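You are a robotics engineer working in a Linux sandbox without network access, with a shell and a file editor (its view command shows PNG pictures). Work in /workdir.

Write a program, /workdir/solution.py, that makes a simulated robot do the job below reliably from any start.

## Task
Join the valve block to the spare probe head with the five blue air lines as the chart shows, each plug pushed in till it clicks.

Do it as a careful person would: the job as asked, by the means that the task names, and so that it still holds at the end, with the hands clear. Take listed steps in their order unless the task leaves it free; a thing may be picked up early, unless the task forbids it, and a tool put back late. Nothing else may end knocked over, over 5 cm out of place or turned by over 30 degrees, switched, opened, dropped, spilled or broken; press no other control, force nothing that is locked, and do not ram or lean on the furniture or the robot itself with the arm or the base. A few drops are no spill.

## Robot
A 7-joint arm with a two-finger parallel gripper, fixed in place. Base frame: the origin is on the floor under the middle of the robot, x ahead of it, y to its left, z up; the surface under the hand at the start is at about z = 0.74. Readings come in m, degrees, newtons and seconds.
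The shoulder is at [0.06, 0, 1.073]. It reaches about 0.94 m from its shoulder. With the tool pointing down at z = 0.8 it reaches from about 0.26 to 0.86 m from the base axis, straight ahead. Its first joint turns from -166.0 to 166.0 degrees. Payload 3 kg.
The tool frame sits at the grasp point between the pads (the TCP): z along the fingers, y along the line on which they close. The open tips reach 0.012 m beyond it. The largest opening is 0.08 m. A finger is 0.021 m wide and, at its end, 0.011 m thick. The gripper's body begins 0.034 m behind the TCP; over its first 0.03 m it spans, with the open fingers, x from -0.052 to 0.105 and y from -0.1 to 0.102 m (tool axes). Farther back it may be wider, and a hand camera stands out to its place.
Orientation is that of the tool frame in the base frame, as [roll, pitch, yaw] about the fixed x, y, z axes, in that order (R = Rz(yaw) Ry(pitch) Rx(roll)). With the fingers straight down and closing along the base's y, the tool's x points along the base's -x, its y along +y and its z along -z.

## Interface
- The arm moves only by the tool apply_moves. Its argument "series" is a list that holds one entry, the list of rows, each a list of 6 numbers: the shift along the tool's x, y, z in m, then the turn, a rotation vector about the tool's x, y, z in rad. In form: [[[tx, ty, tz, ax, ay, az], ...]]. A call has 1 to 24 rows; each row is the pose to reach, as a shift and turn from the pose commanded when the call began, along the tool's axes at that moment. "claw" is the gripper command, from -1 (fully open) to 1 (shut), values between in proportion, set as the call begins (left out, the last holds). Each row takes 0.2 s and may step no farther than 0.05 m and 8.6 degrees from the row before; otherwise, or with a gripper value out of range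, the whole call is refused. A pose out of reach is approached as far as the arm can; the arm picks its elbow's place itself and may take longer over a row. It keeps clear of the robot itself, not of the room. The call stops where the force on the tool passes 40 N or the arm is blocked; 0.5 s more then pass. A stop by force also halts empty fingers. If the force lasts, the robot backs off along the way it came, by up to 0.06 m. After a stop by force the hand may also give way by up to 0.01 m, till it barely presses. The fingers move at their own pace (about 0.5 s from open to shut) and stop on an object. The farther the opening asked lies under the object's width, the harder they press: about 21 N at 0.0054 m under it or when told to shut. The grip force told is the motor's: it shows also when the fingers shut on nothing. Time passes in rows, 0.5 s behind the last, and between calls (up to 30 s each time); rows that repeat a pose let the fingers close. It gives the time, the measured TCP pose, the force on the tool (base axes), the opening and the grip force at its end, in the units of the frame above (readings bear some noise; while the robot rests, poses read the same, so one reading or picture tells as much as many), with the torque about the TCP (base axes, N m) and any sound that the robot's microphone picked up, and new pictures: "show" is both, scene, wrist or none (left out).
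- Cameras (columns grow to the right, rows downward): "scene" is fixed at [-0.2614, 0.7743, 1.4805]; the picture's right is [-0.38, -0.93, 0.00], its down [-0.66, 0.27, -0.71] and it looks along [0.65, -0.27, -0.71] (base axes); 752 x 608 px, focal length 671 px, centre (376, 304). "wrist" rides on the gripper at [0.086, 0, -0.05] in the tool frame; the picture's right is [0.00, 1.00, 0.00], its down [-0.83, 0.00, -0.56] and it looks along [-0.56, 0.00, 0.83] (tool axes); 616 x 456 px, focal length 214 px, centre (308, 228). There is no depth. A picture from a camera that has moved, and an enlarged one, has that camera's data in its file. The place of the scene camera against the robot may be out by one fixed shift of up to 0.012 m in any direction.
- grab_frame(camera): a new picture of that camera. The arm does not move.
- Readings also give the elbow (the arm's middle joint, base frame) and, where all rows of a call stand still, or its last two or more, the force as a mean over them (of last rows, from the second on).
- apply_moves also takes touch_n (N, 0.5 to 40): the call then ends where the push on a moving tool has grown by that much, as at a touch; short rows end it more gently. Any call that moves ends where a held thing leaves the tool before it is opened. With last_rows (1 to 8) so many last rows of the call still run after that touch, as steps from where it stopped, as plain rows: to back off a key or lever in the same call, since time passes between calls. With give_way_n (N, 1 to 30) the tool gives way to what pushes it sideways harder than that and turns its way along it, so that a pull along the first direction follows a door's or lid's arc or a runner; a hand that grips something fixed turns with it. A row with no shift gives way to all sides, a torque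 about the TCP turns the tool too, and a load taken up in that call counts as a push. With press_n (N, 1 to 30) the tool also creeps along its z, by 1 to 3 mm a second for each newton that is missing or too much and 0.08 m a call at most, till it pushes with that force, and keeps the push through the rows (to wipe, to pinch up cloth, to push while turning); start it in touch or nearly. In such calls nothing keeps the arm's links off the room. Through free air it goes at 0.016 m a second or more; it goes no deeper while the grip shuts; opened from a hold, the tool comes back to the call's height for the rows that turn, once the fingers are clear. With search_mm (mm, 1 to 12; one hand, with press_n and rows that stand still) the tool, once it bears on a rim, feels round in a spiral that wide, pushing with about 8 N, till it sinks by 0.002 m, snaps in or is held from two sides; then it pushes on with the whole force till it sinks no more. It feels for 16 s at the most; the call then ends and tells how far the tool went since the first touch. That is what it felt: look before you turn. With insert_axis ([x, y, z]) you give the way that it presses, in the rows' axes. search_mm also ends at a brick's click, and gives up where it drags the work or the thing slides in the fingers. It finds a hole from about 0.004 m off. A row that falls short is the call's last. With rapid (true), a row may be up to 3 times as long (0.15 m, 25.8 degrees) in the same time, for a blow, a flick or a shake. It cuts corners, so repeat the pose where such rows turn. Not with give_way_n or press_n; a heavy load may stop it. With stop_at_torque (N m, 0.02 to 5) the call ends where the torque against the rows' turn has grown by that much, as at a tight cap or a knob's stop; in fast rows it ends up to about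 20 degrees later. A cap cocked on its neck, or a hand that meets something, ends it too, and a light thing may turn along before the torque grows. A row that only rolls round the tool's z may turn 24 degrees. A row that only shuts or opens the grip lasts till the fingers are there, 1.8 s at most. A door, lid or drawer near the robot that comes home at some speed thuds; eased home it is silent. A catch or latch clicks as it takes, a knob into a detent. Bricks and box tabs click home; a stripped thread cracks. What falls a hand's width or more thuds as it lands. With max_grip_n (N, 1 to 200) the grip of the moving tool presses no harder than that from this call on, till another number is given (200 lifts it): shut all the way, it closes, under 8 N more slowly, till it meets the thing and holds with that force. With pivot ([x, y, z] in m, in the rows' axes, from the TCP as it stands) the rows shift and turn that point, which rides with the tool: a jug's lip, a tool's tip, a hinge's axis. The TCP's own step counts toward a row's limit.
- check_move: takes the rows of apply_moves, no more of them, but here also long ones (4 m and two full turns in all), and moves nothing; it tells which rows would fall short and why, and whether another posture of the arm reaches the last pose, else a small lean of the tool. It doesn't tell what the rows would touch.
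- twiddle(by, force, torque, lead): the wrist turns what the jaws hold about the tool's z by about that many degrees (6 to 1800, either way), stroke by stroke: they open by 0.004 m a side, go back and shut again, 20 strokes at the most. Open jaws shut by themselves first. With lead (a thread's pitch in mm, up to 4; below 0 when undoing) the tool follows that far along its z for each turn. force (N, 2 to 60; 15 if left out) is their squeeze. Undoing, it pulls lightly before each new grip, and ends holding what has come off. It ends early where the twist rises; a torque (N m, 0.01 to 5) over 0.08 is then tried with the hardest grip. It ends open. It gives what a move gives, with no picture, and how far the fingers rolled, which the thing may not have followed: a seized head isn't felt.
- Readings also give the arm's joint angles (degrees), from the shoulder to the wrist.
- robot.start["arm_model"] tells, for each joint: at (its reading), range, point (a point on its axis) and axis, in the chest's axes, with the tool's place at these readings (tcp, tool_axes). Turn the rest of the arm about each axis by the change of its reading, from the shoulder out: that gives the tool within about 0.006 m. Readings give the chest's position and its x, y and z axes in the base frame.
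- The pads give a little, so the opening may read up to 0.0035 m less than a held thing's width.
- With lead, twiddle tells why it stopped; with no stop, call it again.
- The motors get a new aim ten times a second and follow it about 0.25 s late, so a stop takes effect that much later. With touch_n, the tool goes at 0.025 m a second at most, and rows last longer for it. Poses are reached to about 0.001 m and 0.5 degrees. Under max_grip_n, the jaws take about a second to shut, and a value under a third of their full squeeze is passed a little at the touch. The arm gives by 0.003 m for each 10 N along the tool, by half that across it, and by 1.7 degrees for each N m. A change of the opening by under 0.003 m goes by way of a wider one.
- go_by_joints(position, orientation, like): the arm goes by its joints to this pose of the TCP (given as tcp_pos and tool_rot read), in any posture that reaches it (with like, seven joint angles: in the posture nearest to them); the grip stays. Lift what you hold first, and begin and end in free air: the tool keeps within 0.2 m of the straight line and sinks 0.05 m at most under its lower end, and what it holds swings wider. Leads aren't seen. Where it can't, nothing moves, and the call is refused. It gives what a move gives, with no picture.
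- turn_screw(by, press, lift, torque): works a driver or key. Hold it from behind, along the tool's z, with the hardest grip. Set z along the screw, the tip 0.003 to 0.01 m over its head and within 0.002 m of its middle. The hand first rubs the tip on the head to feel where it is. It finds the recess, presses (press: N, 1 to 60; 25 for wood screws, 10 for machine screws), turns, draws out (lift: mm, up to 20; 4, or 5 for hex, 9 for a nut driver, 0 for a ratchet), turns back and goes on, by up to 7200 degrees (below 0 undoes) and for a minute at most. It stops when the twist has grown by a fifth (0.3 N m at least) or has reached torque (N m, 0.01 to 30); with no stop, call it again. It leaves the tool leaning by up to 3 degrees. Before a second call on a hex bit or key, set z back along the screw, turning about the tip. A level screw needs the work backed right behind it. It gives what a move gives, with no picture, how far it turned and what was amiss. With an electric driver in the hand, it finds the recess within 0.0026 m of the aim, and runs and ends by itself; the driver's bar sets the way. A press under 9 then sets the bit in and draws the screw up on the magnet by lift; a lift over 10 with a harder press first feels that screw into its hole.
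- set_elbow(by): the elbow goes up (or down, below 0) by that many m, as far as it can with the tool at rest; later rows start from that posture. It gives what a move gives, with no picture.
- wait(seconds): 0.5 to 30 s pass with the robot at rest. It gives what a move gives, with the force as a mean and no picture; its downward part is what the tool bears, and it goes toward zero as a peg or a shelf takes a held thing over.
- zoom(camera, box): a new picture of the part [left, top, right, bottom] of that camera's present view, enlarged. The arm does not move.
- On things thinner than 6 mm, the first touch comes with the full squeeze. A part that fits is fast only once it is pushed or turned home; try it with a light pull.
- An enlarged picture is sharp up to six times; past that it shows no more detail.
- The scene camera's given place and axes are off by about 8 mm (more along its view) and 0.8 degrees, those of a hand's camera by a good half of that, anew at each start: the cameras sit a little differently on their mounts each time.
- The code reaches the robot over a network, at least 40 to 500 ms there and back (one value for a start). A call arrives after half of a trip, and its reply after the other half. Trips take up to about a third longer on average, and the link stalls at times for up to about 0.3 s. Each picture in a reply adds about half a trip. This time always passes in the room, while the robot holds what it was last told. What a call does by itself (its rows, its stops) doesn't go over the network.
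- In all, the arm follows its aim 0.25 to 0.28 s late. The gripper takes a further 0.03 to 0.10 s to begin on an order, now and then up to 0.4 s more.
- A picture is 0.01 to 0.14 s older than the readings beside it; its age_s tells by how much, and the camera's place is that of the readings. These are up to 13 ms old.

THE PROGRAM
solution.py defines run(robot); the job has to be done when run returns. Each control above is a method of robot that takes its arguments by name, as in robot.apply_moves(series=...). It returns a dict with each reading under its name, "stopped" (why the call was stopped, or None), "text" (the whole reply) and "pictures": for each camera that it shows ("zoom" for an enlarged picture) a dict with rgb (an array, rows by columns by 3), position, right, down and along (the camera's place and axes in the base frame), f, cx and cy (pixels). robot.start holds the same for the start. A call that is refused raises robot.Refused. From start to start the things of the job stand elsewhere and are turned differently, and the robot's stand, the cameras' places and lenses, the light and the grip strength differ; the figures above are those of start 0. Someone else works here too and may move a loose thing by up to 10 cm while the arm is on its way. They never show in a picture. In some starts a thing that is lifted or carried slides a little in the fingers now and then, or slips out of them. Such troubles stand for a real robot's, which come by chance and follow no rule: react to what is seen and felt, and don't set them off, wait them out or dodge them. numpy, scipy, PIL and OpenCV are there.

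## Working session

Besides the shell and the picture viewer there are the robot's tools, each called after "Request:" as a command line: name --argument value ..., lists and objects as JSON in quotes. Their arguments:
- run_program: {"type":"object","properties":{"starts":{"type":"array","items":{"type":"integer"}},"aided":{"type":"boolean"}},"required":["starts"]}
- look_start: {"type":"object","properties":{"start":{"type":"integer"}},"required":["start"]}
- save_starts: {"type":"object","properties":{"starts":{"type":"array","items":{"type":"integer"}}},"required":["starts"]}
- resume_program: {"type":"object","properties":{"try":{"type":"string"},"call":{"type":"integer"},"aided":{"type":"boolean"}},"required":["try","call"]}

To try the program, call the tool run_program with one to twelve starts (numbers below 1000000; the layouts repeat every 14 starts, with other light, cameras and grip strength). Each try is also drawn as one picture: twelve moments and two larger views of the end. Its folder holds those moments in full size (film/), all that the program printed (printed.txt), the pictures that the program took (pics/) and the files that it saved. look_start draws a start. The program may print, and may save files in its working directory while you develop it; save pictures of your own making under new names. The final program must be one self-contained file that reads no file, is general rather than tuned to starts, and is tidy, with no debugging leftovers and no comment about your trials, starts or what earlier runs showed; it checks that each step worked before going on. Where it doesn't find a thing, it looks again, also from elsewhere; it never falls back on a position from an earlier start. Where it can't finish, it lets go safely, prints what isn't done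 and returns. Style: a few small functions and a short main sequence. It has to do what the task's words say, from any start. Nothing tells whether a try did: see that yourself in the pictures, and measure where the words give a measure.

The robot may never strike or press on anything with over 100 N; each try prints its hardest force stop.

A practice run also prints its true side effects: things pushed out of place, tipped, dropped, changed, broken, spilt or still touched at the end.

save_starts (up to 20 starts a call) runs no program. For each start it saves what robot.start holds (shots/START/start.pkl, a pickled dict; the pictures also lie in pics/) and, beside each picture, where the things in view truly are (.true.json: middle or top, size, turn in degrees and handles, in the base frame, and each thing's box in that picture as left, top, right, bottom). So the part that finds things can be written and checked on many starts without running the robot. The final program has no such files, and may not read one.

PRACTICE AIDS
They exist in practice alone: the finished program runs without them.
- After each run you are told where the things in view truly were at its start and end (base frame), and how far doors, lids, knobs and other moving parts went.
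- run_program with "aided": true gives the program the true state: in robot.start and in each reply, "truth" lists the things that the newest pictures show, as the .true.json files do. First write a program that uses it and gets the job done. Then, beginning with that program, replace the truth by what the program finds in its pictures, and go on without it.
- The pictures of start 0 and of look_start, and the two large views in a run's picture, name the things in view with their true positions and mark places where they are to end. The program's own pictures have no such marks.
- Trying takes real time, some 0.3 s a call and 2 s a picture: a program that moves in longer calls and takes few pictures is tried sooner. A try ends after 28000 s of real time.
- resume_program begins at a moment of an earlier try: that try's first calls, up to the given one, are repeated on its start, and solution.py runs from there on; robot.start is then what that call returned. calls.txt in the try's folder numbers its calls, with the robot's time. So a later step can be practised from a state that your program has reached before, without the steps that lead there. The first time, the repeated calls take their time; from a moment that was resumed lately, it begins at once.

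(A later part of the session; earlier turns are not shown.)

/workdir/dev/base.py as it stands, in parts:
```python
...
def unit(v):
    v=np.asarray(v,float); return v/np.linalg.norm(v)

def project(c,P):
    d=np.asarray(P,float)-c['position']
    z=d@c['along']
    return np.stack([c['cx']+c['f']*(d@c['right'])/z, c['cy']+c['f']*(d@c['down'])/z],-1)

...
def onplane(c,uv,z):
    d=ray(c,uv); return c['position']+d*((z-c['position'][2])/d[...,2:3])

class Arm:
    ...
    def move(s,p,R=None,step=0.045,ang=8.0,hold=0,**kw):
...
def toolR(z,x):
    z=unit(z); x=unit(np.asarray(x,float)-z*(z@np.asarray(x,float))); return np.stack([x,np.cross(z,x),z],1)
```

Request:
run_program --starts '[0]' --aided true

```text
start 0: the program ran to its end; ended at 14 s after 11 calls; force stops 0; side effects: none; picture: runs/002_start0/film.png
truly, at the start (base frame, m): blue air line middle [0.216, 0.482, 0.743]; air line plug middle [0.096, 0.601, 0.746], turned 132.0 degrees; air line plug middle [0.33, 0.358, 0.746], turned 126.0 degrees; blue air line middle [0.285, 0.466, 0.743]; air line plug middle [0.179, 0.598, 0.746], turned 126.0 degrees; air line plug middle [0.385, 0.331, 0.746], turned 120.0 degrees; blue air line middle [0.234, 0.566, 0.743]; air line plug middle [0.12, 0.69, 0.746], turned 130.0 degrees; air line plug middle [0.345, 0.438, 0.746], turned 124.0 degrees; blue air line middle [0.275, 0.612, 0.743]; air line plug middle [0.152, 0.728, 0.746], turned 134.0 degrees; air line plug middle [0.393, 0.492, 0.746], turned 128.0 degrees; blue air line middle [0.295, 0.654, 0.743]; air line plug middle [0.168, 0.765, 0.746], turned 136.0 degrees; air line plug middle [0.418, 0.539, 0.746], turned 130.0 degrees; bearing shell middle [0.429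, 0.292, 0.75], turned -45.0 degrees
truly, at the end (base frame, m): blue air line middle [0.216, 0.482, 0.743]; air line plug middle [0.096, 0.601, 0.746], turned 132.0 degrees; air line plug middle [0.33, 0.358, 0.746], turned 126.0 degrees; blue air line middle [0.285, 0.466, 0.743]; air line plug middle [0.179, 0.598, 0.746], turned 126.0 degrees; air line plug middle [0.385, 0.331, 0.746], turned 120.0 degrees; blue air line middle [0.234, 0.566, 0.743]; air line plug middle [0.12, 0.69, 0.746], turned 130.0 degrees; air line plug middle [0.345, 0.438, 0.746], turned 124.0 degrees; blue air line middle [0.275, 0.612, 0.743]; air line plug middle [0.152, 0.728, 0.746], turned 134.0 degrees; air line plug middle [0.393, 0.492, 0.746], turned 128.0 degrees; blue air line middle [0.295, 0.654, 0.743]; air line plug middle [0.168, 0.765, 0.746], turned 136.0 degrees; air line plug middle [0.418, 0.539, 0.746], turned 130.0 degrees; rod cap middle [0.482, 0.331, 0.754], turned -45.0 degrees
0.0, 0.0]
finger_gap: 0.0802
finger_force: 0.1
joint angles: [56.8, 21.5, 12.7, 101.8, -5.8, 57.2, 27.1]
elbow: [0.1527, 0.1686, 1.3389]
joints allow a turn about the tool's z of: [100.0, -260.0]
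chest position: [0.0, 0.0001, 1.0733]
chest axes: [[1.0, 0.0001, 0.0], [-0.0001, 1.0, 0.0], [0.0, 0.0, 1.0]] 3.1470391750335693
wrist [154, 50, 462, 278] (456, 616, 3) 427.7 308.0 356.0 1.2083244323730469 {'stopped': None, 'text': '2.00 times; it has an f, cx and cy of its own', '2.00 times; it has an f, cx and cy of its own': ''}
time: 7.1
tcp_pos: [0.2299, 0.6729, 0.8893]
tool_rot: [-179.8, 0.2, -135.4]
wrist_force: [-0.6, -0.3, 0.1]
mean force: [-0.34, 0.19, -0.26]
moment: [0.03, 0.02, -0.03]
finger_gap: 0.0802
finger_force: 0.0
joint angles: [65.2, 37.8, 12.8, 92.1, -10.3, 51.2, 37.3]
elbow: [0.1474, 0.2404, 1.2716]
joints allow a turn about the tool's z of: [110.0, -270.0]
chest position: [0.0, 0.0001, 1.0733]
chest axes: [[1.0, 0.0, 0.0], [0.0, 1.0, 0.0], [0.0, 0.0, 1.0]] 2.9728407859802246
wrist [154, 50, 462, 278] (456, 616, 3) 427.7 308.0 356.0 1.022904396057129 {'stopped': None, 'text': '2.00 times; it has an f, cx and cy of its own', '2.00 times; it has an f, cx and cy of its own': ''}
time: 10.5
tcp_pos: [0.3681, 0.5299, 0.8887]
tool_rot: [-179.9, 0.2, -135.4]
wrist_force: [0.2, 0.8, -0.2]
mean force: [0.63, -0.45, -0.21]
moment: [-0.02, 0.0, -0.01]
finger_gap: 0.0802
finger_force: 0.0
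joint angles: [50.7, 24.9, 9.5, 113.5, -6.2, 42.0, 19.4]
elbow: [0.1801, 0.1699, 1.3247]
joints allow a turn about the tool's z of: [140.0, -260.0]
chest position: [0.0, 0.0001, 1.0733]
chest axes: [[1.0, 0.0, 0.0], [0.0, 1.0, 0.0], [0.0, 0.0, 1.0]] 3.1437630653381348
wrist [154, 50, 462, 278] (456, 616, 3) 427.7 308.0 356.0 1.0998106002807617 {'stopped': None, 'text': '2.00 times; it has an f, cx and cy of its own', '2.00 times; it has an f, cx and cy of its own': ''}
wrist [0, 0, 616, 456] (456, 616, 3) 213.9 308.0 228.0 1.259221076965332 {'stopped': None, 'text': '1.00 times; it has an f, cx and cy of its own', '1.00 times; it has an f, cx and cy of its own': ''}
wrist [258, 100, 358, 176] (456, 616, 3) 1283.2 308.0 768.0 0.9996240139007568 {'stopped': None, 'text': '6.00 times; it has an f, cx and cy of its own', '6.00 times; it has an f, cx and cy of its own': ''}
wrist [200, 100, 400, 150] (456, 616, 3) 658.7 332.6 545.2 1.039261817932129 {'stopped': None, 'text': '3.08 times; it has an f, cx and cy of its own', '3.08 times; it has an f, cx and cy of its own': ''}
```

```bash
cd /workdir; ls -R runs/002_start0 | head -80; cat runs/002_start0/calls.txt; python3 -c "
import pickle,cv2,numpy as np
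P=pickle.load(open('runs/002_start0/ex1.pkl','rb'))
g=lambda i:P[i][1]['rgb'][...,::-1]
cv2.imwrite('v/a.png',np.hstack([g(0),g(1)]))
cv2.imwrite('v/b.png',np.vstack([np.hstack([g(2),g(4)]),np.hstack([g(5),g(7)]),np.hstack([g(8),g(10)])]))
cv2.imwrite('v/c.png',np.hstack([g(3),g(9)]))
"
```

```text
runs/002_start0:
calls.txt
ex1.pkl
film
film.png
pics
printed.txt
solution.py

runs/002_start0/film:
00_0s.png
01_0s.png
02_4s.png
03_4s.png
04_4s.png
05_7s.png
06_7s.png
07_11s.png
08_11s.png
09_11s.png
10_14s.png
11_14s.png

runs/002_start0/pics:
000_scene.json
000_scene.png
000_wrist.json
000_wrist.png
001_zoom.json
001_zoom.png
002_zoom.json
002_zoom.png
003_scene.json
003_scene.png
003_wrist.json
003_wrist.png
004_zoom.json
004_zoom.png
005_scene.json
005_scene.png
005_wrist.json
005_wrist.png
006_zoom.json
006_zoom.png
007_scene.json
007_scene.png
007_wrist.json
007_wrist.png
008_zoom.json
008_zoom.png
009_zoom.json
009_zoom.png
010_zoom.json
010_zoom.png
011_zoom.json
011_zoom.png
1 0.2 s zoom
2 0.9 s zoom
3 3.9 s apply_moves
4 4.7 s zoom
5 7.1 s apply_moves
6 7.9 s zoom
7 10.5 s apply_moves
8 11.3 s zoom
9 11.9 s zoom
10 12.6 s zoom
11 13.2 s zoom
```

View /workdir/v/a.png

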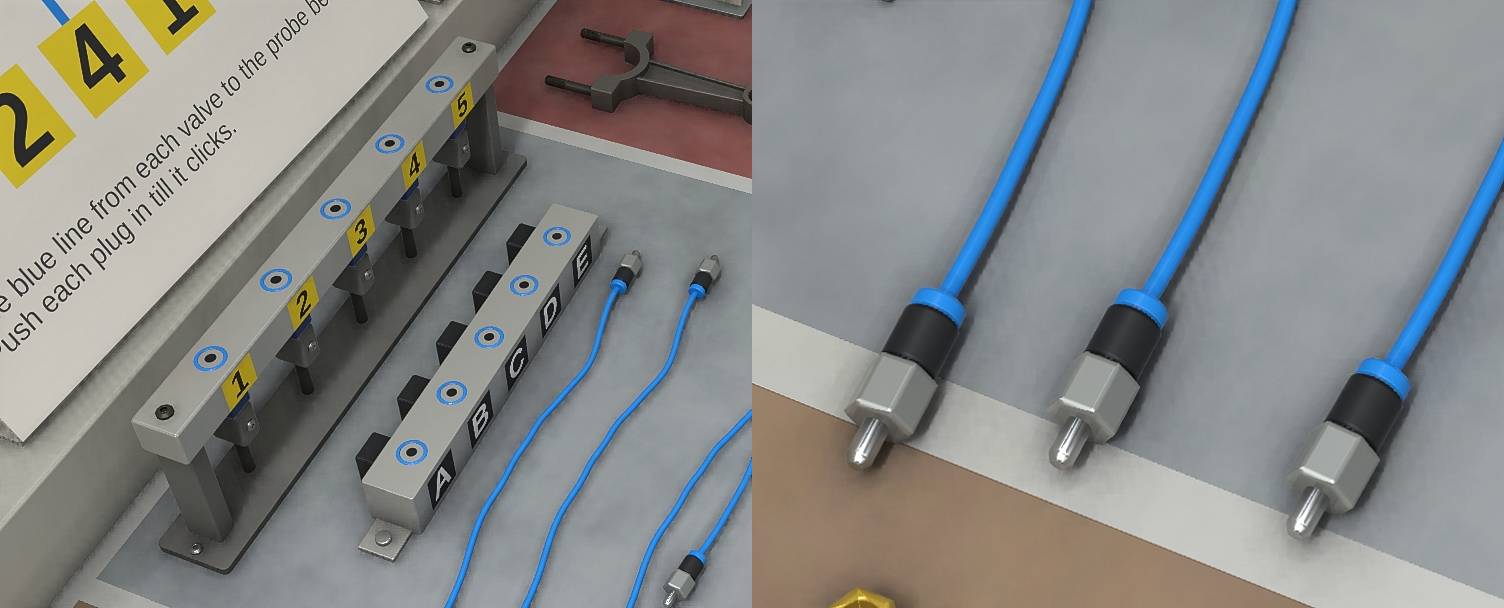

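View /workdir/v/b.png

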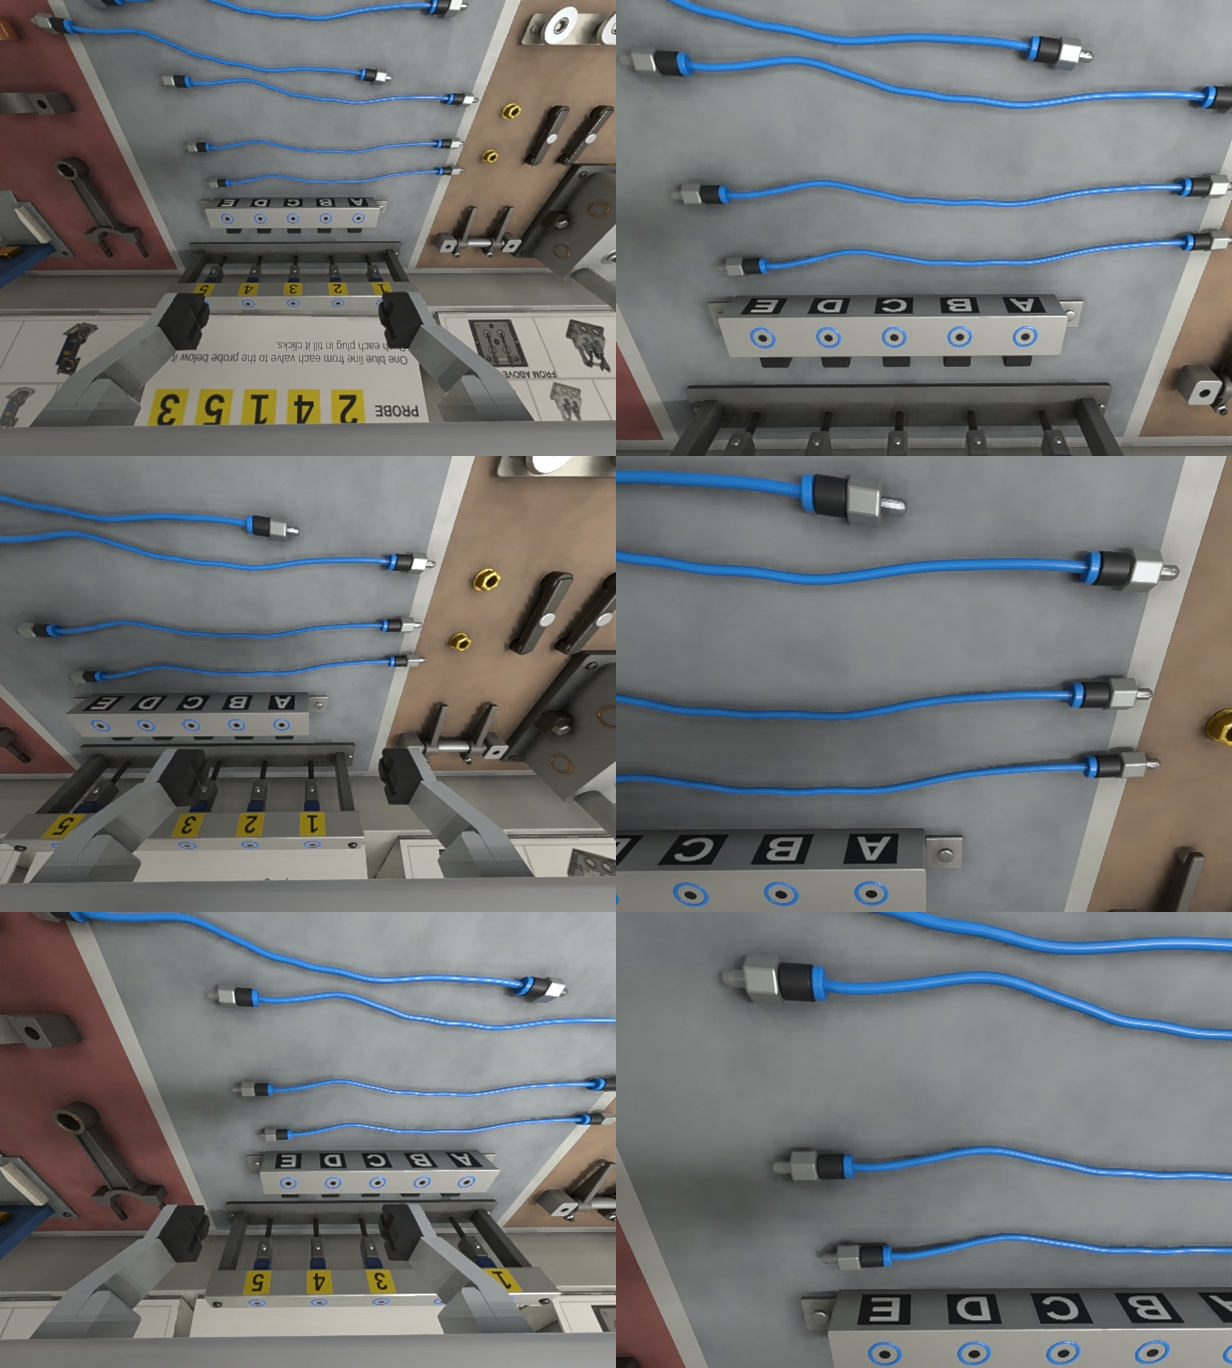

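View /workdir/v/c.png

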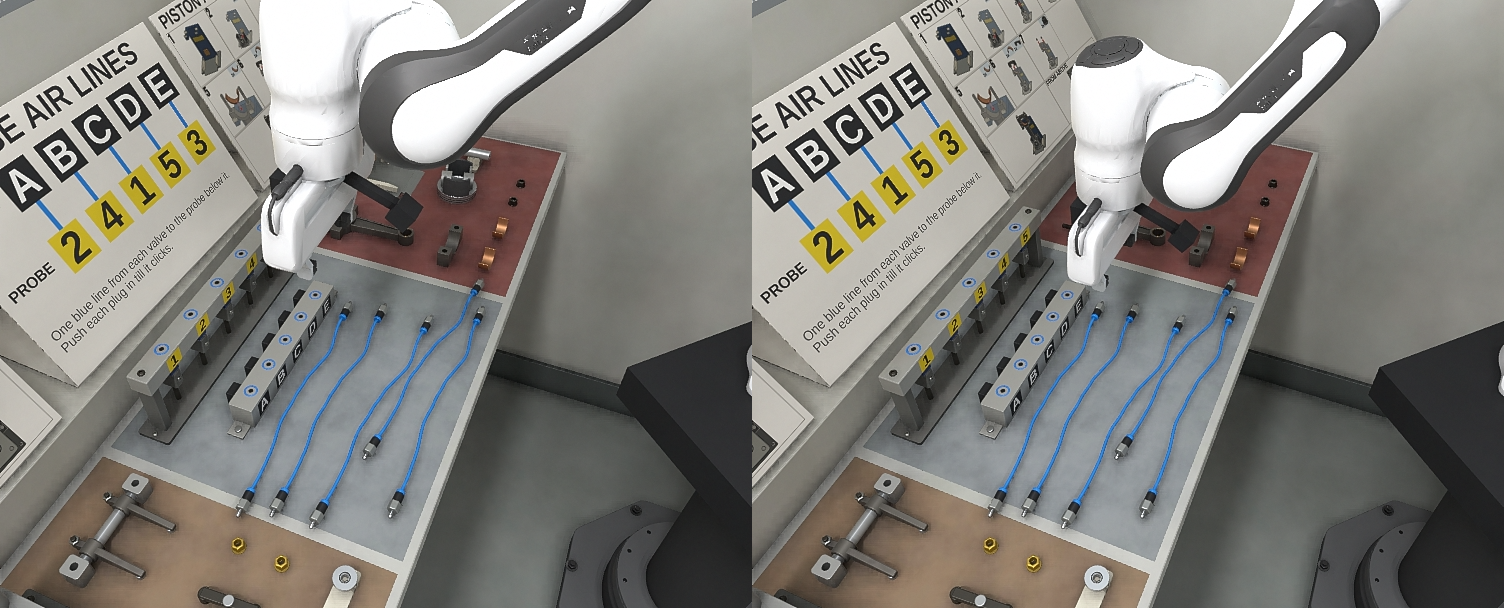

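```bash
cd /workdir; cat dev/base.py > solution.py; cat >> solution.py <<'EOF'

def run(robot):
    a=Arm(robot); pics=[]
    def z(cam,box):
        r=robot.zoom(camera=cam,box=[int(b) for b in box]); p=r['pictures']['zoom']; pics.append((cam,p,a.r['tcp_pos'],a.r['tool_rot']))
    def zat(cam,full,P,k):
        uv=project(full,P); h,w=full['rgb'].shape[:2]
        x=np.clip(uv[0]-w/k/2,0,w-w/k); y=np.clip(uv[1]-h/k/2,0,h-h/k)
        z(cam,[x,y,x+w/k,y+h/k])
    sc=robot.start['pictures']['scene']
    Z=np.array([0,0,1.])
    u=unit([0.70,-0.71,0]); v=np.array([-u[1],u[0],0]); c=np.array([0.335,0.665,0.80])
    for (du,dv,h,yaw,tilt) in ((0,-0.0,0.16,0,0),(-0.08,-0.03,0.14,25,0),(0.08,-0.03,0.14,-25,0),(0,0.0,0.2,0,-25),(0.1,-0.08,0.12,70,0),(-0.1,-0.08,0.12,-70,0)):
        R=Rot.from_rotvec(Z*np.radians(yaw)).as_matrix()@toolR([0,0,-1.],-v)@Rot.from_rotvec([0,-np.radians(tilt),0]).as_matrix()
        r=a.move(c+u*du+v*dv+[0,0,h],R,hold=3,show='wrist'); print(r['text'])
        pics.append(('wrist',r['pictures']['wrist'],r['tcp_pos'],r['tool_rot']))
        zat('wrist',r['pictures']['wrist'],c,2)
    # hand seen side-on
    al=sc['along']; P=sc['position']+al*0.62+sc['right']*0.06
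    print(P)
    a.move([0.25,0.55,1.05],toolR([0,0,-1.],-v),claw=-1)
    for x,cl in ((sc['right'],-0.0),(-al,-1.0),(-al,0.65)):
        R=toolR(sc['down'],x)
        Q=sc['position']+al*0.62+sc['down']*0.05+sc['right']*0.05
        print(robot.check_move(series=[[list(np.r_[a.R.T@(Q-a.p),Rot.from_matrix(a.R.T@R).as_rotvec()])]])['text'])
        r=a.move(Q,R,hold=3,claw=cl); print(r['text'])
        zat('scene',sc,a.p-R[:,2]*0.08,2.2)
        zat('scene',sc,a.p-R[:,2]*0.025,6)
    r=robot.grab_frame(camera='wrist');pics.append(('wrist',r['pictures']['wrist'],a.r['tcp_pos'],a.r['tool_rot']))
    zat('wrist',r['pictures']['wrist'],a.p,3)
    pickle.dump(pics,open('ex1.pkl','wb'))
EOF
```

```text
(no output)
```

Request:
run_program --starts '[0]'

```text
start 0: the program ran to its end; ended at 43 s after 27 calls; force stops 0; side effects: none; picture: runs/003_start0/film.png
truly, at the start (base frame, m): blue air line middle [0.216, 0.482, 0.743]; air line plug middle [0.096, 0.601, 0.746], turned 132.0 degrees; air line plug middle [0.33, 0.358, 0.746], turned 126.0 degrees; blue air line middle [0.285, 0.466, 0.743]; air line plug middle [0.179, 0.598, 0.746], turned 126.0 degrees; air line plug middle [0.385, 0.331, 0.746], turned 120.0 degrees; blue air line middle [0.234, 0.566, 0.743]; air line plug middle [0.12, 0.69, 0.746], turned 130.0 degrees; air line plug middle [0.345, 0.438, 0.746], turned 124.0 degrees; blue air line middle [0.275, 0.612, 0.743]; air line plug middle [0.152, 0.728, 0.746], turned 134.0 degrees; air line plug middle [0.393, 0.492, 0.746], turned 128.0 degrees; blue air line middle [0.295, 0.654, 0.743]; air line plug middle [0.168, 0.765, 0.746], turned 136.0 degrees; air line plug middle [0.418, 0.539, 0.746], turned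 130.0 degrees; bearing shell middle [0.429, 0.292, 0.75], turned -45.0 degrees
truly, at the end (base frame, m): blue air line middle [0.216, 0.482, 0.743]; air line plug middle [0.096, 0.601, 0.746], turned 132.0 degrees; blue air line middle [0.285, 0.466, 0.743]; air line plug middle [0.179, 0.598, 0.746], turned 126.0 degrees; blue air line middle [0.234, 0.566, 0.743]; air line plug middle [0.12, 0.69, 0.746], turned 130.0 degrees; blue air line middle [0.275, 0.612, 0.743]; air line plug middle [0.152, 0.728, 0.746], turned 134.0 degrees; blue air line middle [0.295, 0.654, 0.743]; air line plug middle [0.168, 0.765, 0.746], turned 136.0 degrees; spring retainer middle [0.033, 0.689, 0.757], turned -45.0 degrees; spring retainer middle [-0.008, 0.729, 0.757], turned -45.0 degrees; gold rocker nut middle [0.082, 0.746, 0.745], turned -45.0 degrees; gold rocker nut middle [0.121, 0.785, 0.745], turned -45.0 degrees; spring retainer middle [-0.048, 0.769, 0.757], turned -45.0 degrees; valve bridge middle [0.06, 0.809, 0.748], turned -41.0 degrees
out the tool's z of: [90.0, -240.0]
chest position: [0.0, 0.0001, 1.0733]
chest axes: [[1.0, 0.0, 0.0], [0.0, 1.0, 0.0], [0.0, 0.0, 1.0]]
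time: 17.7
tcp_pos: [0.3477, 0.5301, 0.9104]
tool_rot: [-177.6, 0.1, -67.6]
wrist_force: [-0.3, 0.4, -0.2]
mean force: [0.11, -0.23, 0.17]
moment: [-0.04, 0.03, -0.03]
finger_gap: 0.0802
finger_force: 0.0
joint angles: [42.4, 21.6, 20.0, 116.7, -13.0, 41.6, -41.8]
elbow: [0.1807, 0.1492, 1.3403]
joints allow a turn about the tool's z of: [170.0, -190.0]
chest position: [0.0, 0.0001, 1.0733]
chest axes: [[1.0, 0.0, 0.0], [0.0, 1.0, 0.0], [0.0, 0.0, 1.0]]
time: 23.6
tcp_pos: [0.2121, 0.6794, 0.9089]
tool_rot: [178.1, 1.1, 152.4]
wrist_force: [-0.9, 0.3, -1.0]
mean force: [-0.01, -0.01, 0.11]
moment: [-0.01, -0.03, 0.0]
finger_gap: 0.0802
finger_force: 0.0
joint angles: [77.7, 35.0, 0.0, 92.9, -2.1, 50.5, 106.5]
elbow: [0.1098, 0.2423, 1.283]
joints allow a turn about the tool's z of: [40.0, -340.0]
chest position: [0.0, 0.0001, 1.0733]
chest axes: [[1.0, 0.0, 0.0], [0.0, 1.0, 0.0], [0.0, 0.0, 1.0]]
[0.12158  0.553088 1.04185 ]
every row is in reach
time: 30.7
tcp_pos: [0.0912, 0.5774, 0.991]
tool_rot: [136.1, 2.1, -114.6]
wrist_force: [-1.0, -0.3, -0.4]
mean force: [-0.12, -0.13, 0.2]
moment: [-0.01, 0.02, -0.04]
finger_gap: 0.0399
finger_force: 0.0
joint angles: [59.1, 9.4, 19.3, 125.0, 56.2, 49.2, -27.9]
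elbow: [0.101, 0.1238, 1.376]
joints allow a turn about the tool's z of: [140.0, -180.0]
chest position: [0.0, 0.0001, 1.0733]
chest axes: [[1.0, 0.0, 0.0], [0.0, 1.0, 0.0], [0.0, 0.0, 1.0]]
every row is in reach
time: 36.4
tcp_pos: [0.0911, 0.578, 0.9903]
tool_rot: [177.5, -43.6, 157.3]
wrist_force: [0.6, -0.4, 0.7]
mean force: [-0.12, -0.02, 0.09]
moment: [0.02, 0.0, 0.0]
finger_gap: 0.0801
finger_force: 0.0
joint angles: [61.7, 9.5, 16.7, 124.6, 56.1, 49.8, 62.3]
elbow: [0.1017, 0.126, 1.3697]
joints allow a turn about the tool's z of: [50.0, -270.0]
chest position: [0.0, 0.0001, 1.0733]
chest axes: [[1.0, 0.0, 0.0], [0.0, 1.0, 0.0], [0.0, 0.0, 1.0]]
every row is in reach
time: 40.2
tcp_pos: [0.0912, 0.578, 0.9903]
tool_rot: [177.5, -43.6, 157.3]
wrist_force: [-0.1, -0.1, 0.5]
mean force: [0.05, -0.05, 0.01]
moment: [-0.03, -0.02, -0.02]
finger_gap: 0.0141
finger_force: 0.1
joint angles: [61.7, 9.5, 16.7, 124.6, 56.1, 49.8, 62.3]
elbow: [0.1017, 0.126, 1.3697]
joints allow a turn about the tool's z of: [50.0, -270.0]
chest position: [0.0, 0.0001, 1.0733]
chest axes: [[1.0, 0.0, 0.0], [0.0, 1.0, 0.0], [0.0, 0.0, 1.0]]
```

```bash
cd /workdir; grep -E "tcp_pos|tool_rot" runs/003_start0/printed.txt; python3 -c "
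import pickle,cv2,numpy as np
P=pickle.load(open('runs/003_start0/ex1.pkl','rb'))
g=lambda i:P[i][1]['rgb'][...,::-1]
print(len(P))
cv2.imwrite('v/a.png',np.vstack([np.hstack([g(0),g(1)]),np.hstack([g(6),g(8)]),np.hstack([g(18),g(19)])]))
cv2.imwrite('v/b.png',np.vstack([np.hstack([g(12),g(13)]),np.hstack([g(14),g(15)]),np.hstack([g(16),g(17)])]))
"
```

```text
tcp_pos: [0.335, 0.6628, 0.9607]
tool_rot: [180.0, 0.1, -135.7]
tcp_pos: [0.2575, 0.7018, 0.9395]
tool_rot: [-179.9, 0.0, -110.7]
tcp_pos: [0.3678, 0.5867, 0.941]
tool_rot: [179.9, -0.1, -160.4]
tcp_pos: [0.3402, 0.6553, 0.9938]
tool_rot: [-179.5, -22.7, -137.9]
tcp_pos: [0.3477, 0.5301, 0.9104]
tool_rot: [-177.6, 0.1, -67.6]
tcp_pos: [0.2121, 0.6794, 0.9089]
tool_rot: [178.1, 1.1, 152.4]
tcp_pos: [0.0912, 0.5774, 0.991]
tool_rot: [136.1, 2.1, -114.6]
tcp_pos: [0.0911, 0.578, 0.9903]
tool_rot: [177.5, -43.6, 157.3]
tcp_pos: [0.0912, 0.578, 0.9903]
tool_rot: [177.5, -43.6, 157.3]
20
```

View /workdir/v/a.png

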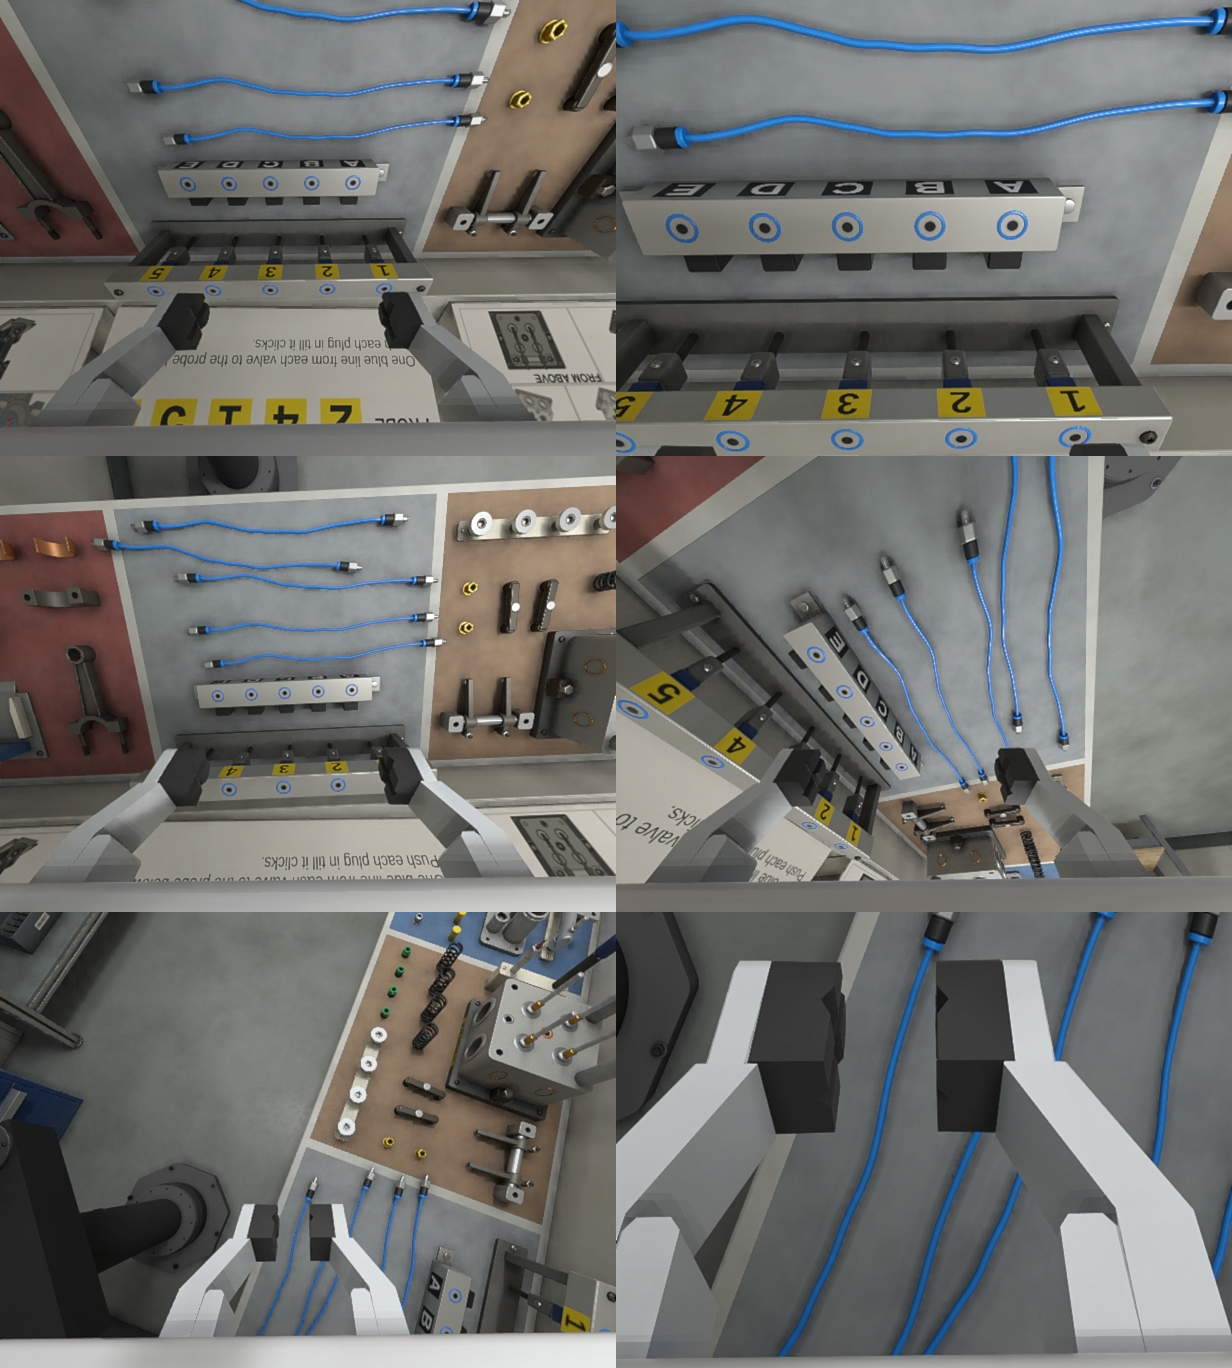

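View /workdir/v/b.png

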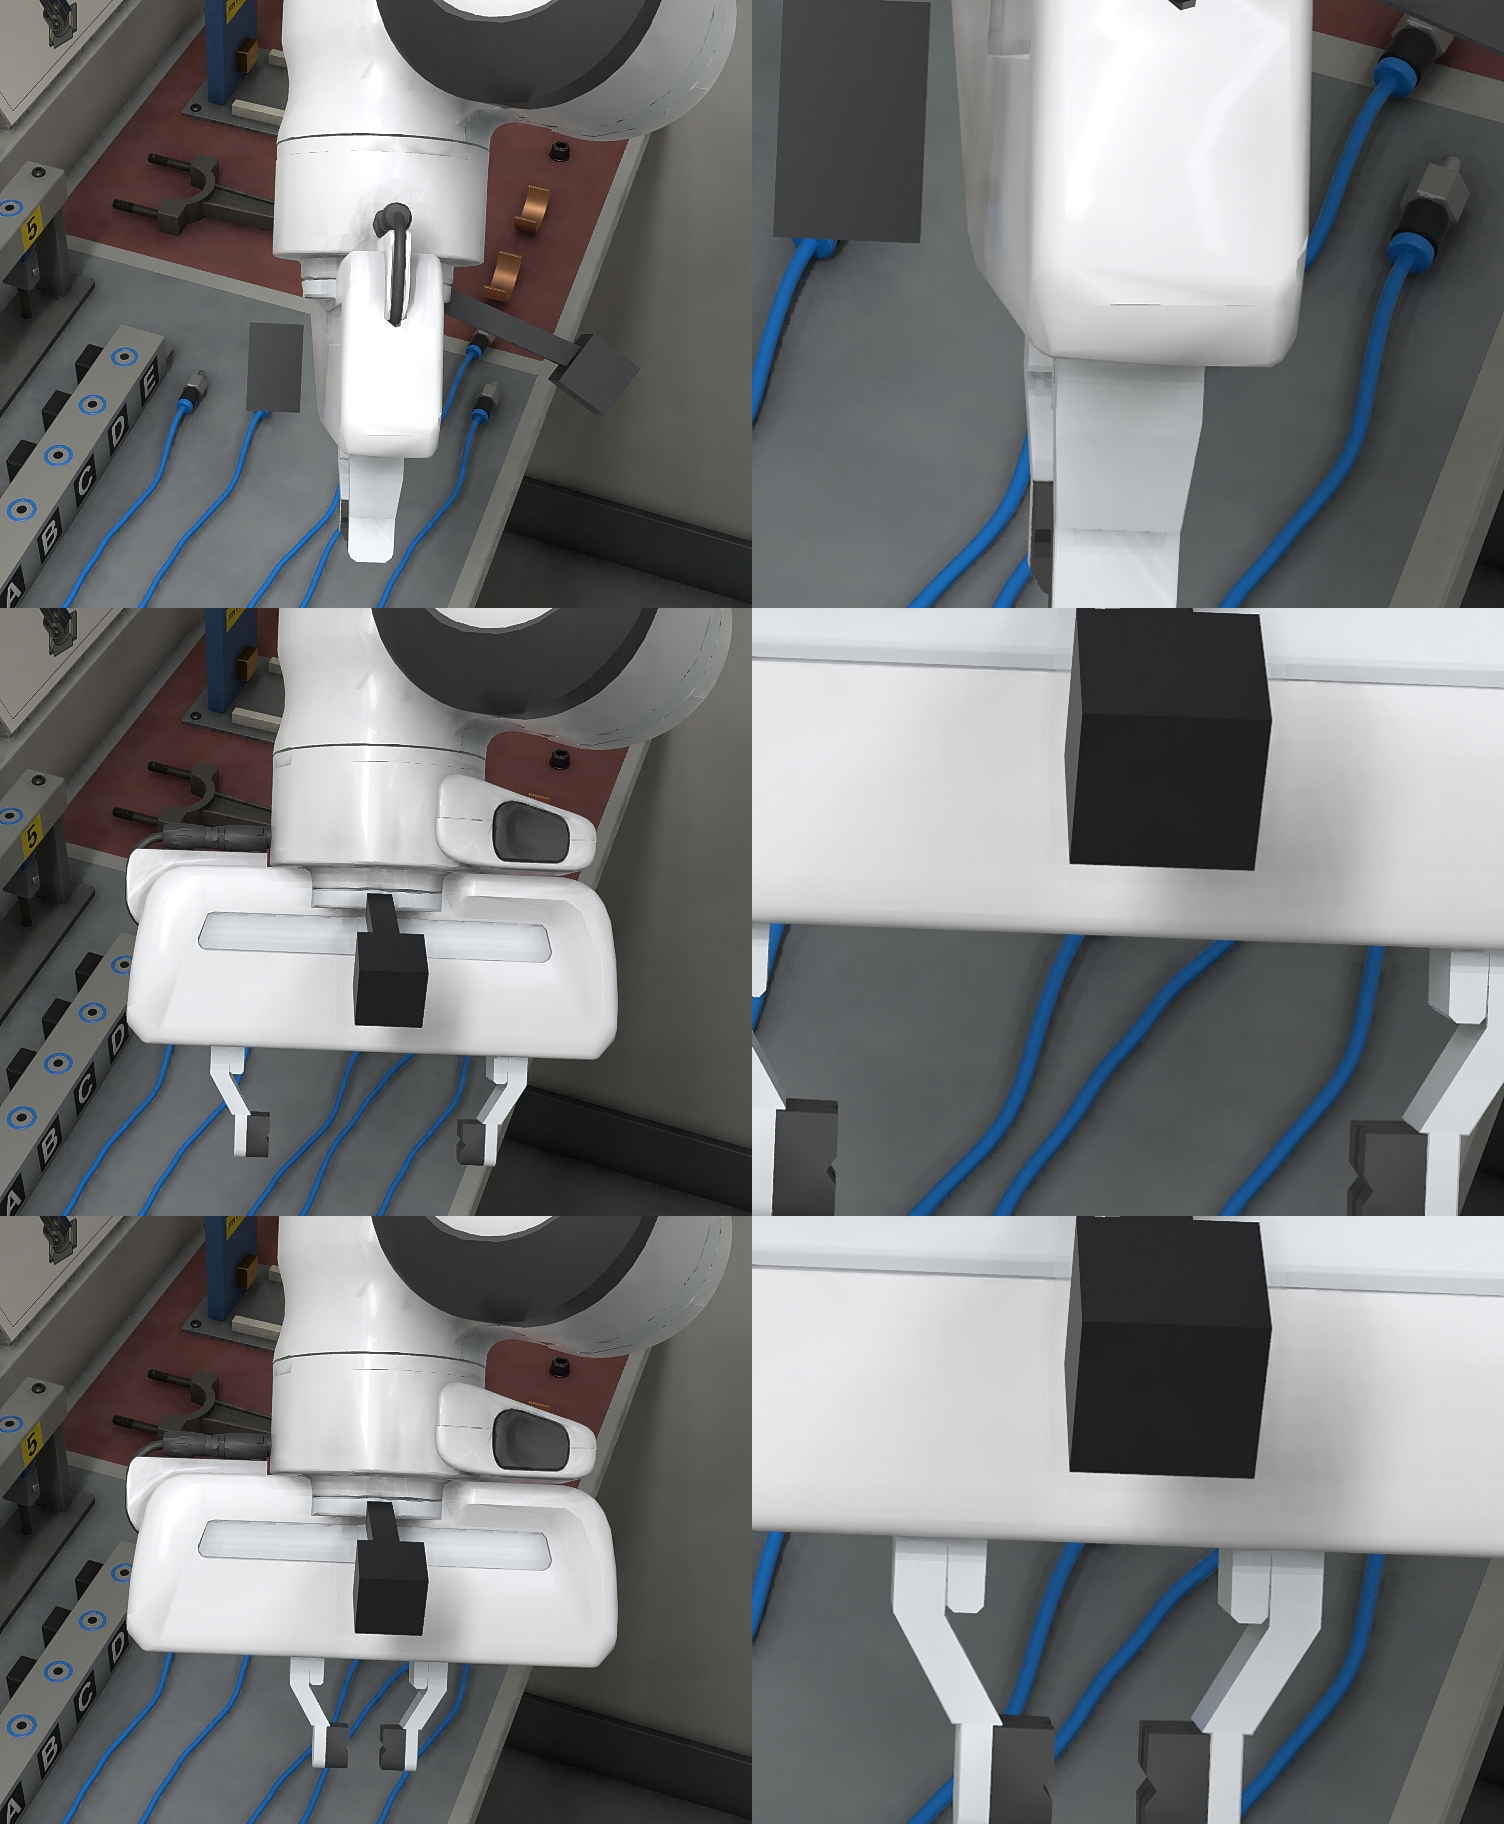

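```bash
cd /workdir; cat > dev/meas.py <<'EOF'
import sys; sys.path.insert(0,'dev')
from base import *
from scipy.optimize import least_squares
P=pickle.load(open('runs/003_start0/ex1.pkl','rb'))
def blueness(rgb):
    f=rgb.astype(np.float32); return (f[...,2]-f[...,0])/(f[...,2]+f[...,0]+20)
def rings(c):
    b=blueness(c['rgb']); m=(b>0.15).astype(np.uint8)
    cs,h=cv2.findContours(m,cv2.RETR_CCOMP,cv2.CHAIN_APPROX_NONE); out=[]
    for k,cc in enumerate(cs):
        if h[0][k][3]>=0 and len(cc)>12:
            e=cv2.fitEllipse(cc); e2=cv2.fitEllipse(cs[h[0][k][3]])
            if max(e2[1])<2*max(e[1]): out.append((np.array(e[0])/2+np.array(e2[0])/2+0.5,max(e[1]),max(e2[1])))
    return out
u=unit([0.70,-0.71,0]); v=np.array([-u[1],u[0],0])
obs=[]
for i in range(12):
    c=P[i][1]
    for uv,d1,d2 in rings(c):
        a=onplane(c,uv,0.775); b=onplane(c,uv,0.84)
        obs.append((i,uv,d1,d2))
        print(i,uv.round(1),round(d1,1),round(d2,1),(np.array([a@u,a@v])).round(3),(np.array([b@u,b@v])).round(3))
EOF
python3 dev/meas.py | head -40
```

```text
0 [327.5 289.3] 12.8 15.4 [-0.269  0.901] [-0.26   0.823]
0 [229.2 183.9] 13.2 16.0 [-0.145  0.715] [-0.17   0.688]
0 [187.9 184.4] 14.0 17.0 [-0.096  0.716] [-0.135  0.689]
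0 [311.9 183.1] 12.6 15.0 [-0.241  0.715] [-0.24   0.688]
0 [270.6 183.5] 12.7 15.3 [-0.193  0.715] [-0.205  0.688]
0 [353.1 182.7] 13.1 15.2 [-0.289  0.714] [-0.275  0.688]
1 [117.  441.4] 25.9 33.8 [-0.078  0.904] [-0.122  0.825]
1 [231.3 440. ] 24.8 32.3 [-0.174  0.903] [-0.192  0.824]
1 [345.5 438.5] 24.4 32.3 [-0.269  0.901] [-0.26   0.823]
1 [ 66.1 228.6] 27.2 35.0 [-0.096  0.716] [-0.135  0.689]
1 [148.9 227.8] 26.1 33.4 [-0.145  0.715] [-0.17   0.688]
1 [231.6 226.9] 24.7 31.4 [-0.193  0.715] [-0.206  0.688]
1 [314.1 226.1] 23.7 30.6 [-0.242  0.715] [-0.24   0.688]
1 [396.5 225.3] 25.0 31.4 [-0.29   0.714] [-0.275  0.688]
2 [ 44.9 264.9] 20.5 26.9 [-0.041  0.938] [-0.115  0.835]
2 [267.9 203. ] 13.3 15.8 [-0.289  0.718] [-0.288  0.682]
2 [224.9 186.5] 14.0 18.0 [-0.241  0.718] [-0.254  0.682]
2 [177.2 168.2] 16.6 20.5 [-0.192  0.719] [-0.22   0.682]
2 [124.2 147.8] 18.7 24.1 [-0.144  0.719] [-0.186  0.682]
2 [ 64.8 125. ] 21.8 27.7 [-0.094  0.72 ] [-0.152  0.683]
3 [126.9 428.1] 34.0 44.5 [-0.142  0.936] [-0.185  0.834]
3 [411.  265.5] 25.4 32.6 [-0.289  0.719] [-0.287  0.682]
3 [325.1 231.7] 28.2 36.9 [-0.241  0.719] [-0.253  0.682]
3 [229.8 194.2] 32.4 42.3 [-0.192  0.719] [-0.22   0.682]
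3 [123.4 152.5] 37.5 48.6 [-0.143  0.719] [-0.186  0.683]
4 [458.9 285.6] 15.7 20.2 [-0.295  0.919] [-0.266  0.822]
4 [533.7 264.9] 18.7 23.9 [-0.392  0.918] [-0.333  0.821]
4 [276.5 228.1] 11.9 14.5 [-0.1    0.713] [-0.129  0.678]
4 [312.5 213.5] 12.5 14.8 [-0.148  0.712] [-0.162  0.677]
4 [351.6 197.4] 12.8 16.3 [-0.196  0.712] [-0.196  0.677]
4 [394.5 179.8] 15.0 18.1 [-0.244  0.712] [-0.23   0.677]
4 [441.9 160.3] 16.7 20.6 [-0.292  0.711] [-0.263  0.676]
5 [433.4 427.7] 31.4 40.7 [-0.295  0.92 ] [-0.265  0.822]
5 [583.3 386.2] 37.4 48.7 [-0.393  0.918] [-0.333  0.821]
5 [ 68.9 312.5] 23.2 29.7 [-0.1    0.713] [-0.129  0.678]
5 [140.7 283. ] 23.7 30.8 [-0.148  0.712] [-0.162  0.677]
5 [219.2 250.9] 25.6 32.9 [-0.196  0.712] [-0.196  0.677]
5 [305.1 215.7] 28.7 36.9 [-0.244  0.712] [-0.23   0.677]
5 [399.9 176.9] 32.8 42.2 [-0.292  0.711] [-0.263  0.676]
6 [229.4 333.8] 12.2 14.7 [-0.095  0.869] [-0.124  0.82 ]
```

```bash
cd /workdir; cat >> dev/meas.py <<'EOF'
print('-----')
V0=np.array([[-0.285+0.045*k,0.712,0.775] for k in range(5)]); Q0=np.array([[-0.325+0.065*k,0.815,0.845] for k in range(5)])
X0=np.vstack([V0,Q0]); X0=X0[:,:1]*u+X0[:,1:2]*v+X0[:,2:]*np.array([0,0,1.])
O=[]
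for i,uv,d1,d2 in obs:
    if i%2==0: continue
    d=np.linalg.norm(project(P[i][1],X0)-uv,axis=1); 
    O.append((i,d.argmin(),uv,d1,d2))
def cam(i,x):
    c=dict(P[i][1]); Rt=Rot.from_euler('xyz',P[i][3],degrees=True).as_matrix()
    dR=Rt@Rot.from_rotvec(x[3:6]).as_matrix()@Rt.T
    c['position']=c['position']+Rt@x[:3]
    for k in('right','down','along'): c[k]=dR@c[k]
    c['f']=c['f']*(1+x[6])
    return c
def res(x):
    X=x[7:].reshape(-1,3)
    return np.r_[np.concatenate([project(cam(i,x),X[j])-uv for i,j,uv,_,_ in O])/0.5,x[:3]/0.004,x[3:6]/0.01,x[6]/0.0001]
s=least_squares(res,np.r_[np.zeros(7),X0.ravel()],loss='soft_l1')
x=s.x; X=x[7:].reshape(-1,3); print(x[:3]*1000,np.degrees(x[3:6]),x[6]); print(X.round(4)); print(np.std(s.fun[:-7])*0.5,len(O))
print(np.sqrt(np.diag(np.linalg.inv(s.jac.T@s.jac)))[:13]*1000)
print(np.linalg.norm(np.diff(X,axis=0),axis=1)); 
uu=unit(X[4]-X[0]); u2=unit(X[9]-X[5]); print(np.degrees(np.arctan2(uu[1],uu[0])),np.degrees(np.arctan2(u2[1],u2[0])))
vv=np.array([-uu[1],uu[0],0]); print((X-X[2])@np.stack([uu,vv,[0,0,1]],1))
for i,j,uv,d1,d2 in O[:8]:
    c=cam(i,x); z=(X[j]-c['position'])@c['along']; print(j,d1*z/c['f'],d2*z/c['f'])
for i in range(0,12,2):
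    c=P[i][1];Rt=Rot.from_euler('xyz',P[i][3],degrees=True).as_matrix()
    print(Rt.T@(c['position']-P[i][2]),Rt.T@c['along'],Rt.T@c['right'])
pickle.dump((x[:7],X),open('dev/cal0.pkl','wb'))
EOF
python3 dev/meas.py | sed -n '/-----/,$p'
```

```text
-----
[-3.16594066  5.35347021  0.03579649] [-0.59483501 -0.1110507  -0.30854705] -7.23816881062374e-07
[[0.3019 0.716  0.7758]
 [0.3359 0.6821 0.7758]
 [0.3698 0.6482 0.7758]
 [0.4039 0.6142 0.7757]
 [0.4379 0.5804 0.7756]
 [0.3466 0.8074 0.8509]
 [0.3916 0.7605 0.8519]
 [0.4367 0.7152 0.8521]
 [0.4822 0.6702 0.8518]
 [0.535  0.6231 0.8498]]
0.1375045577922688 41
[0.23952388 0.42178663 0.52167979 1.30205474 1.07199769 0.89966992
 0.09999052 0.16589992 0.20188106 0.51666847 0.17707737 0.18070301
 0.50674558]
[0.0480005  0.04798586 0.0480425  0.04804941 0.25602584 0.06495978
 0.0640052  0.06395516 0.07072365]
-44.923597346793855 -44.36406306194429
[[-9.59862955e-02  7.19342421e-05 -7.92354297e-07]
 [-4.79858037e-02  6.30794130e-05 -5.24793879e-06]
 [ 0.00000000e+00  0.00000000e+00  0.00000000e+00]
 [ 4.80425007e-02  3.85145679e-06 -3.89970662e-05]
 [ 9.60918209e-02  7.19342421e-05 -1.35501179e-04]
 [-1.28945984e-01  9.63195940e-02  7.51462074e-02]
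 [-6.40091085e-02  9.48975651e-02  7.60771744e-02]
 [-4.83970705e-06  9.46748369e-02  7.62970726e-02]
 [ 6.39492578e-02  9.49634845e-02  7.60235880e-02]
 [ 1.34535948e-01  9.88927575e-02  7.39953521e-02]]
8 0.014478310715923188 0.018902221996172502
7 0.013855763297232308 0.018064011508154596
6 0.013700344006213758 0.018122027528430527
4 0.01577901172088599 0.020318378599313566
3 0.015188545546070645 0.01938771266783278
2 0.01435624830607659 0.018279026348979616
1 0.013807063921547116 0.01782140092112749
0 0.014589817615699982 0.018317799124496912
[ 8.66114196e-02  7.21788362e-05 -5.00512416e-02] [-0.56264844  0.00088115  0.82668327] [1.82267215e-03 9.99972064e-01 1.96819138e-04]
[ 0.08623812  0.00067886 -0.05020126] [-5.61836286e-01  6.90076865e-04  8.27200055e-01] [ 6.28212844e-04  1.00003717e+00 -3.45393770e-04]
[ 8.64994051e-02  7.37928593e-05 -5.02490544e-02] [-5.62907955e-01  7.39844372e-04  8.26421349e-01] [ 7.00885619e-04  9.99977122e-01 -3.53492024e-04]
[ 8.64911680e-02 -2.93811612e-05 -5.02137131e-02] [-5.62214427e-01  7.58002660e-04  8.26915451e-01] [1.60103458e-03 9.99930559e-01 1.81946917e-04]
[ 0.0864831   0.00014966 -0.0504015 ] [-5.62655688e-01  5.86331396e-04  8.26583778e-01] [ 4.60498882e-04  1.00000222e+00 -2.76729823e-04]
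[ 0.08646457 -0.00036848 -0.05000882] [-0.56287477  0.00134647  0.82645699] [ 1.75613772e-03  9.99981033e-01 -3.85556771e-04]/workdir/dev/meas.py:43: RuntimeWarning: invalid value encountered in sqrt
  print(np.sqrt(np.diag(np.linalg.inv(s.jac.T@s.jac)))[:13]*1000)
```

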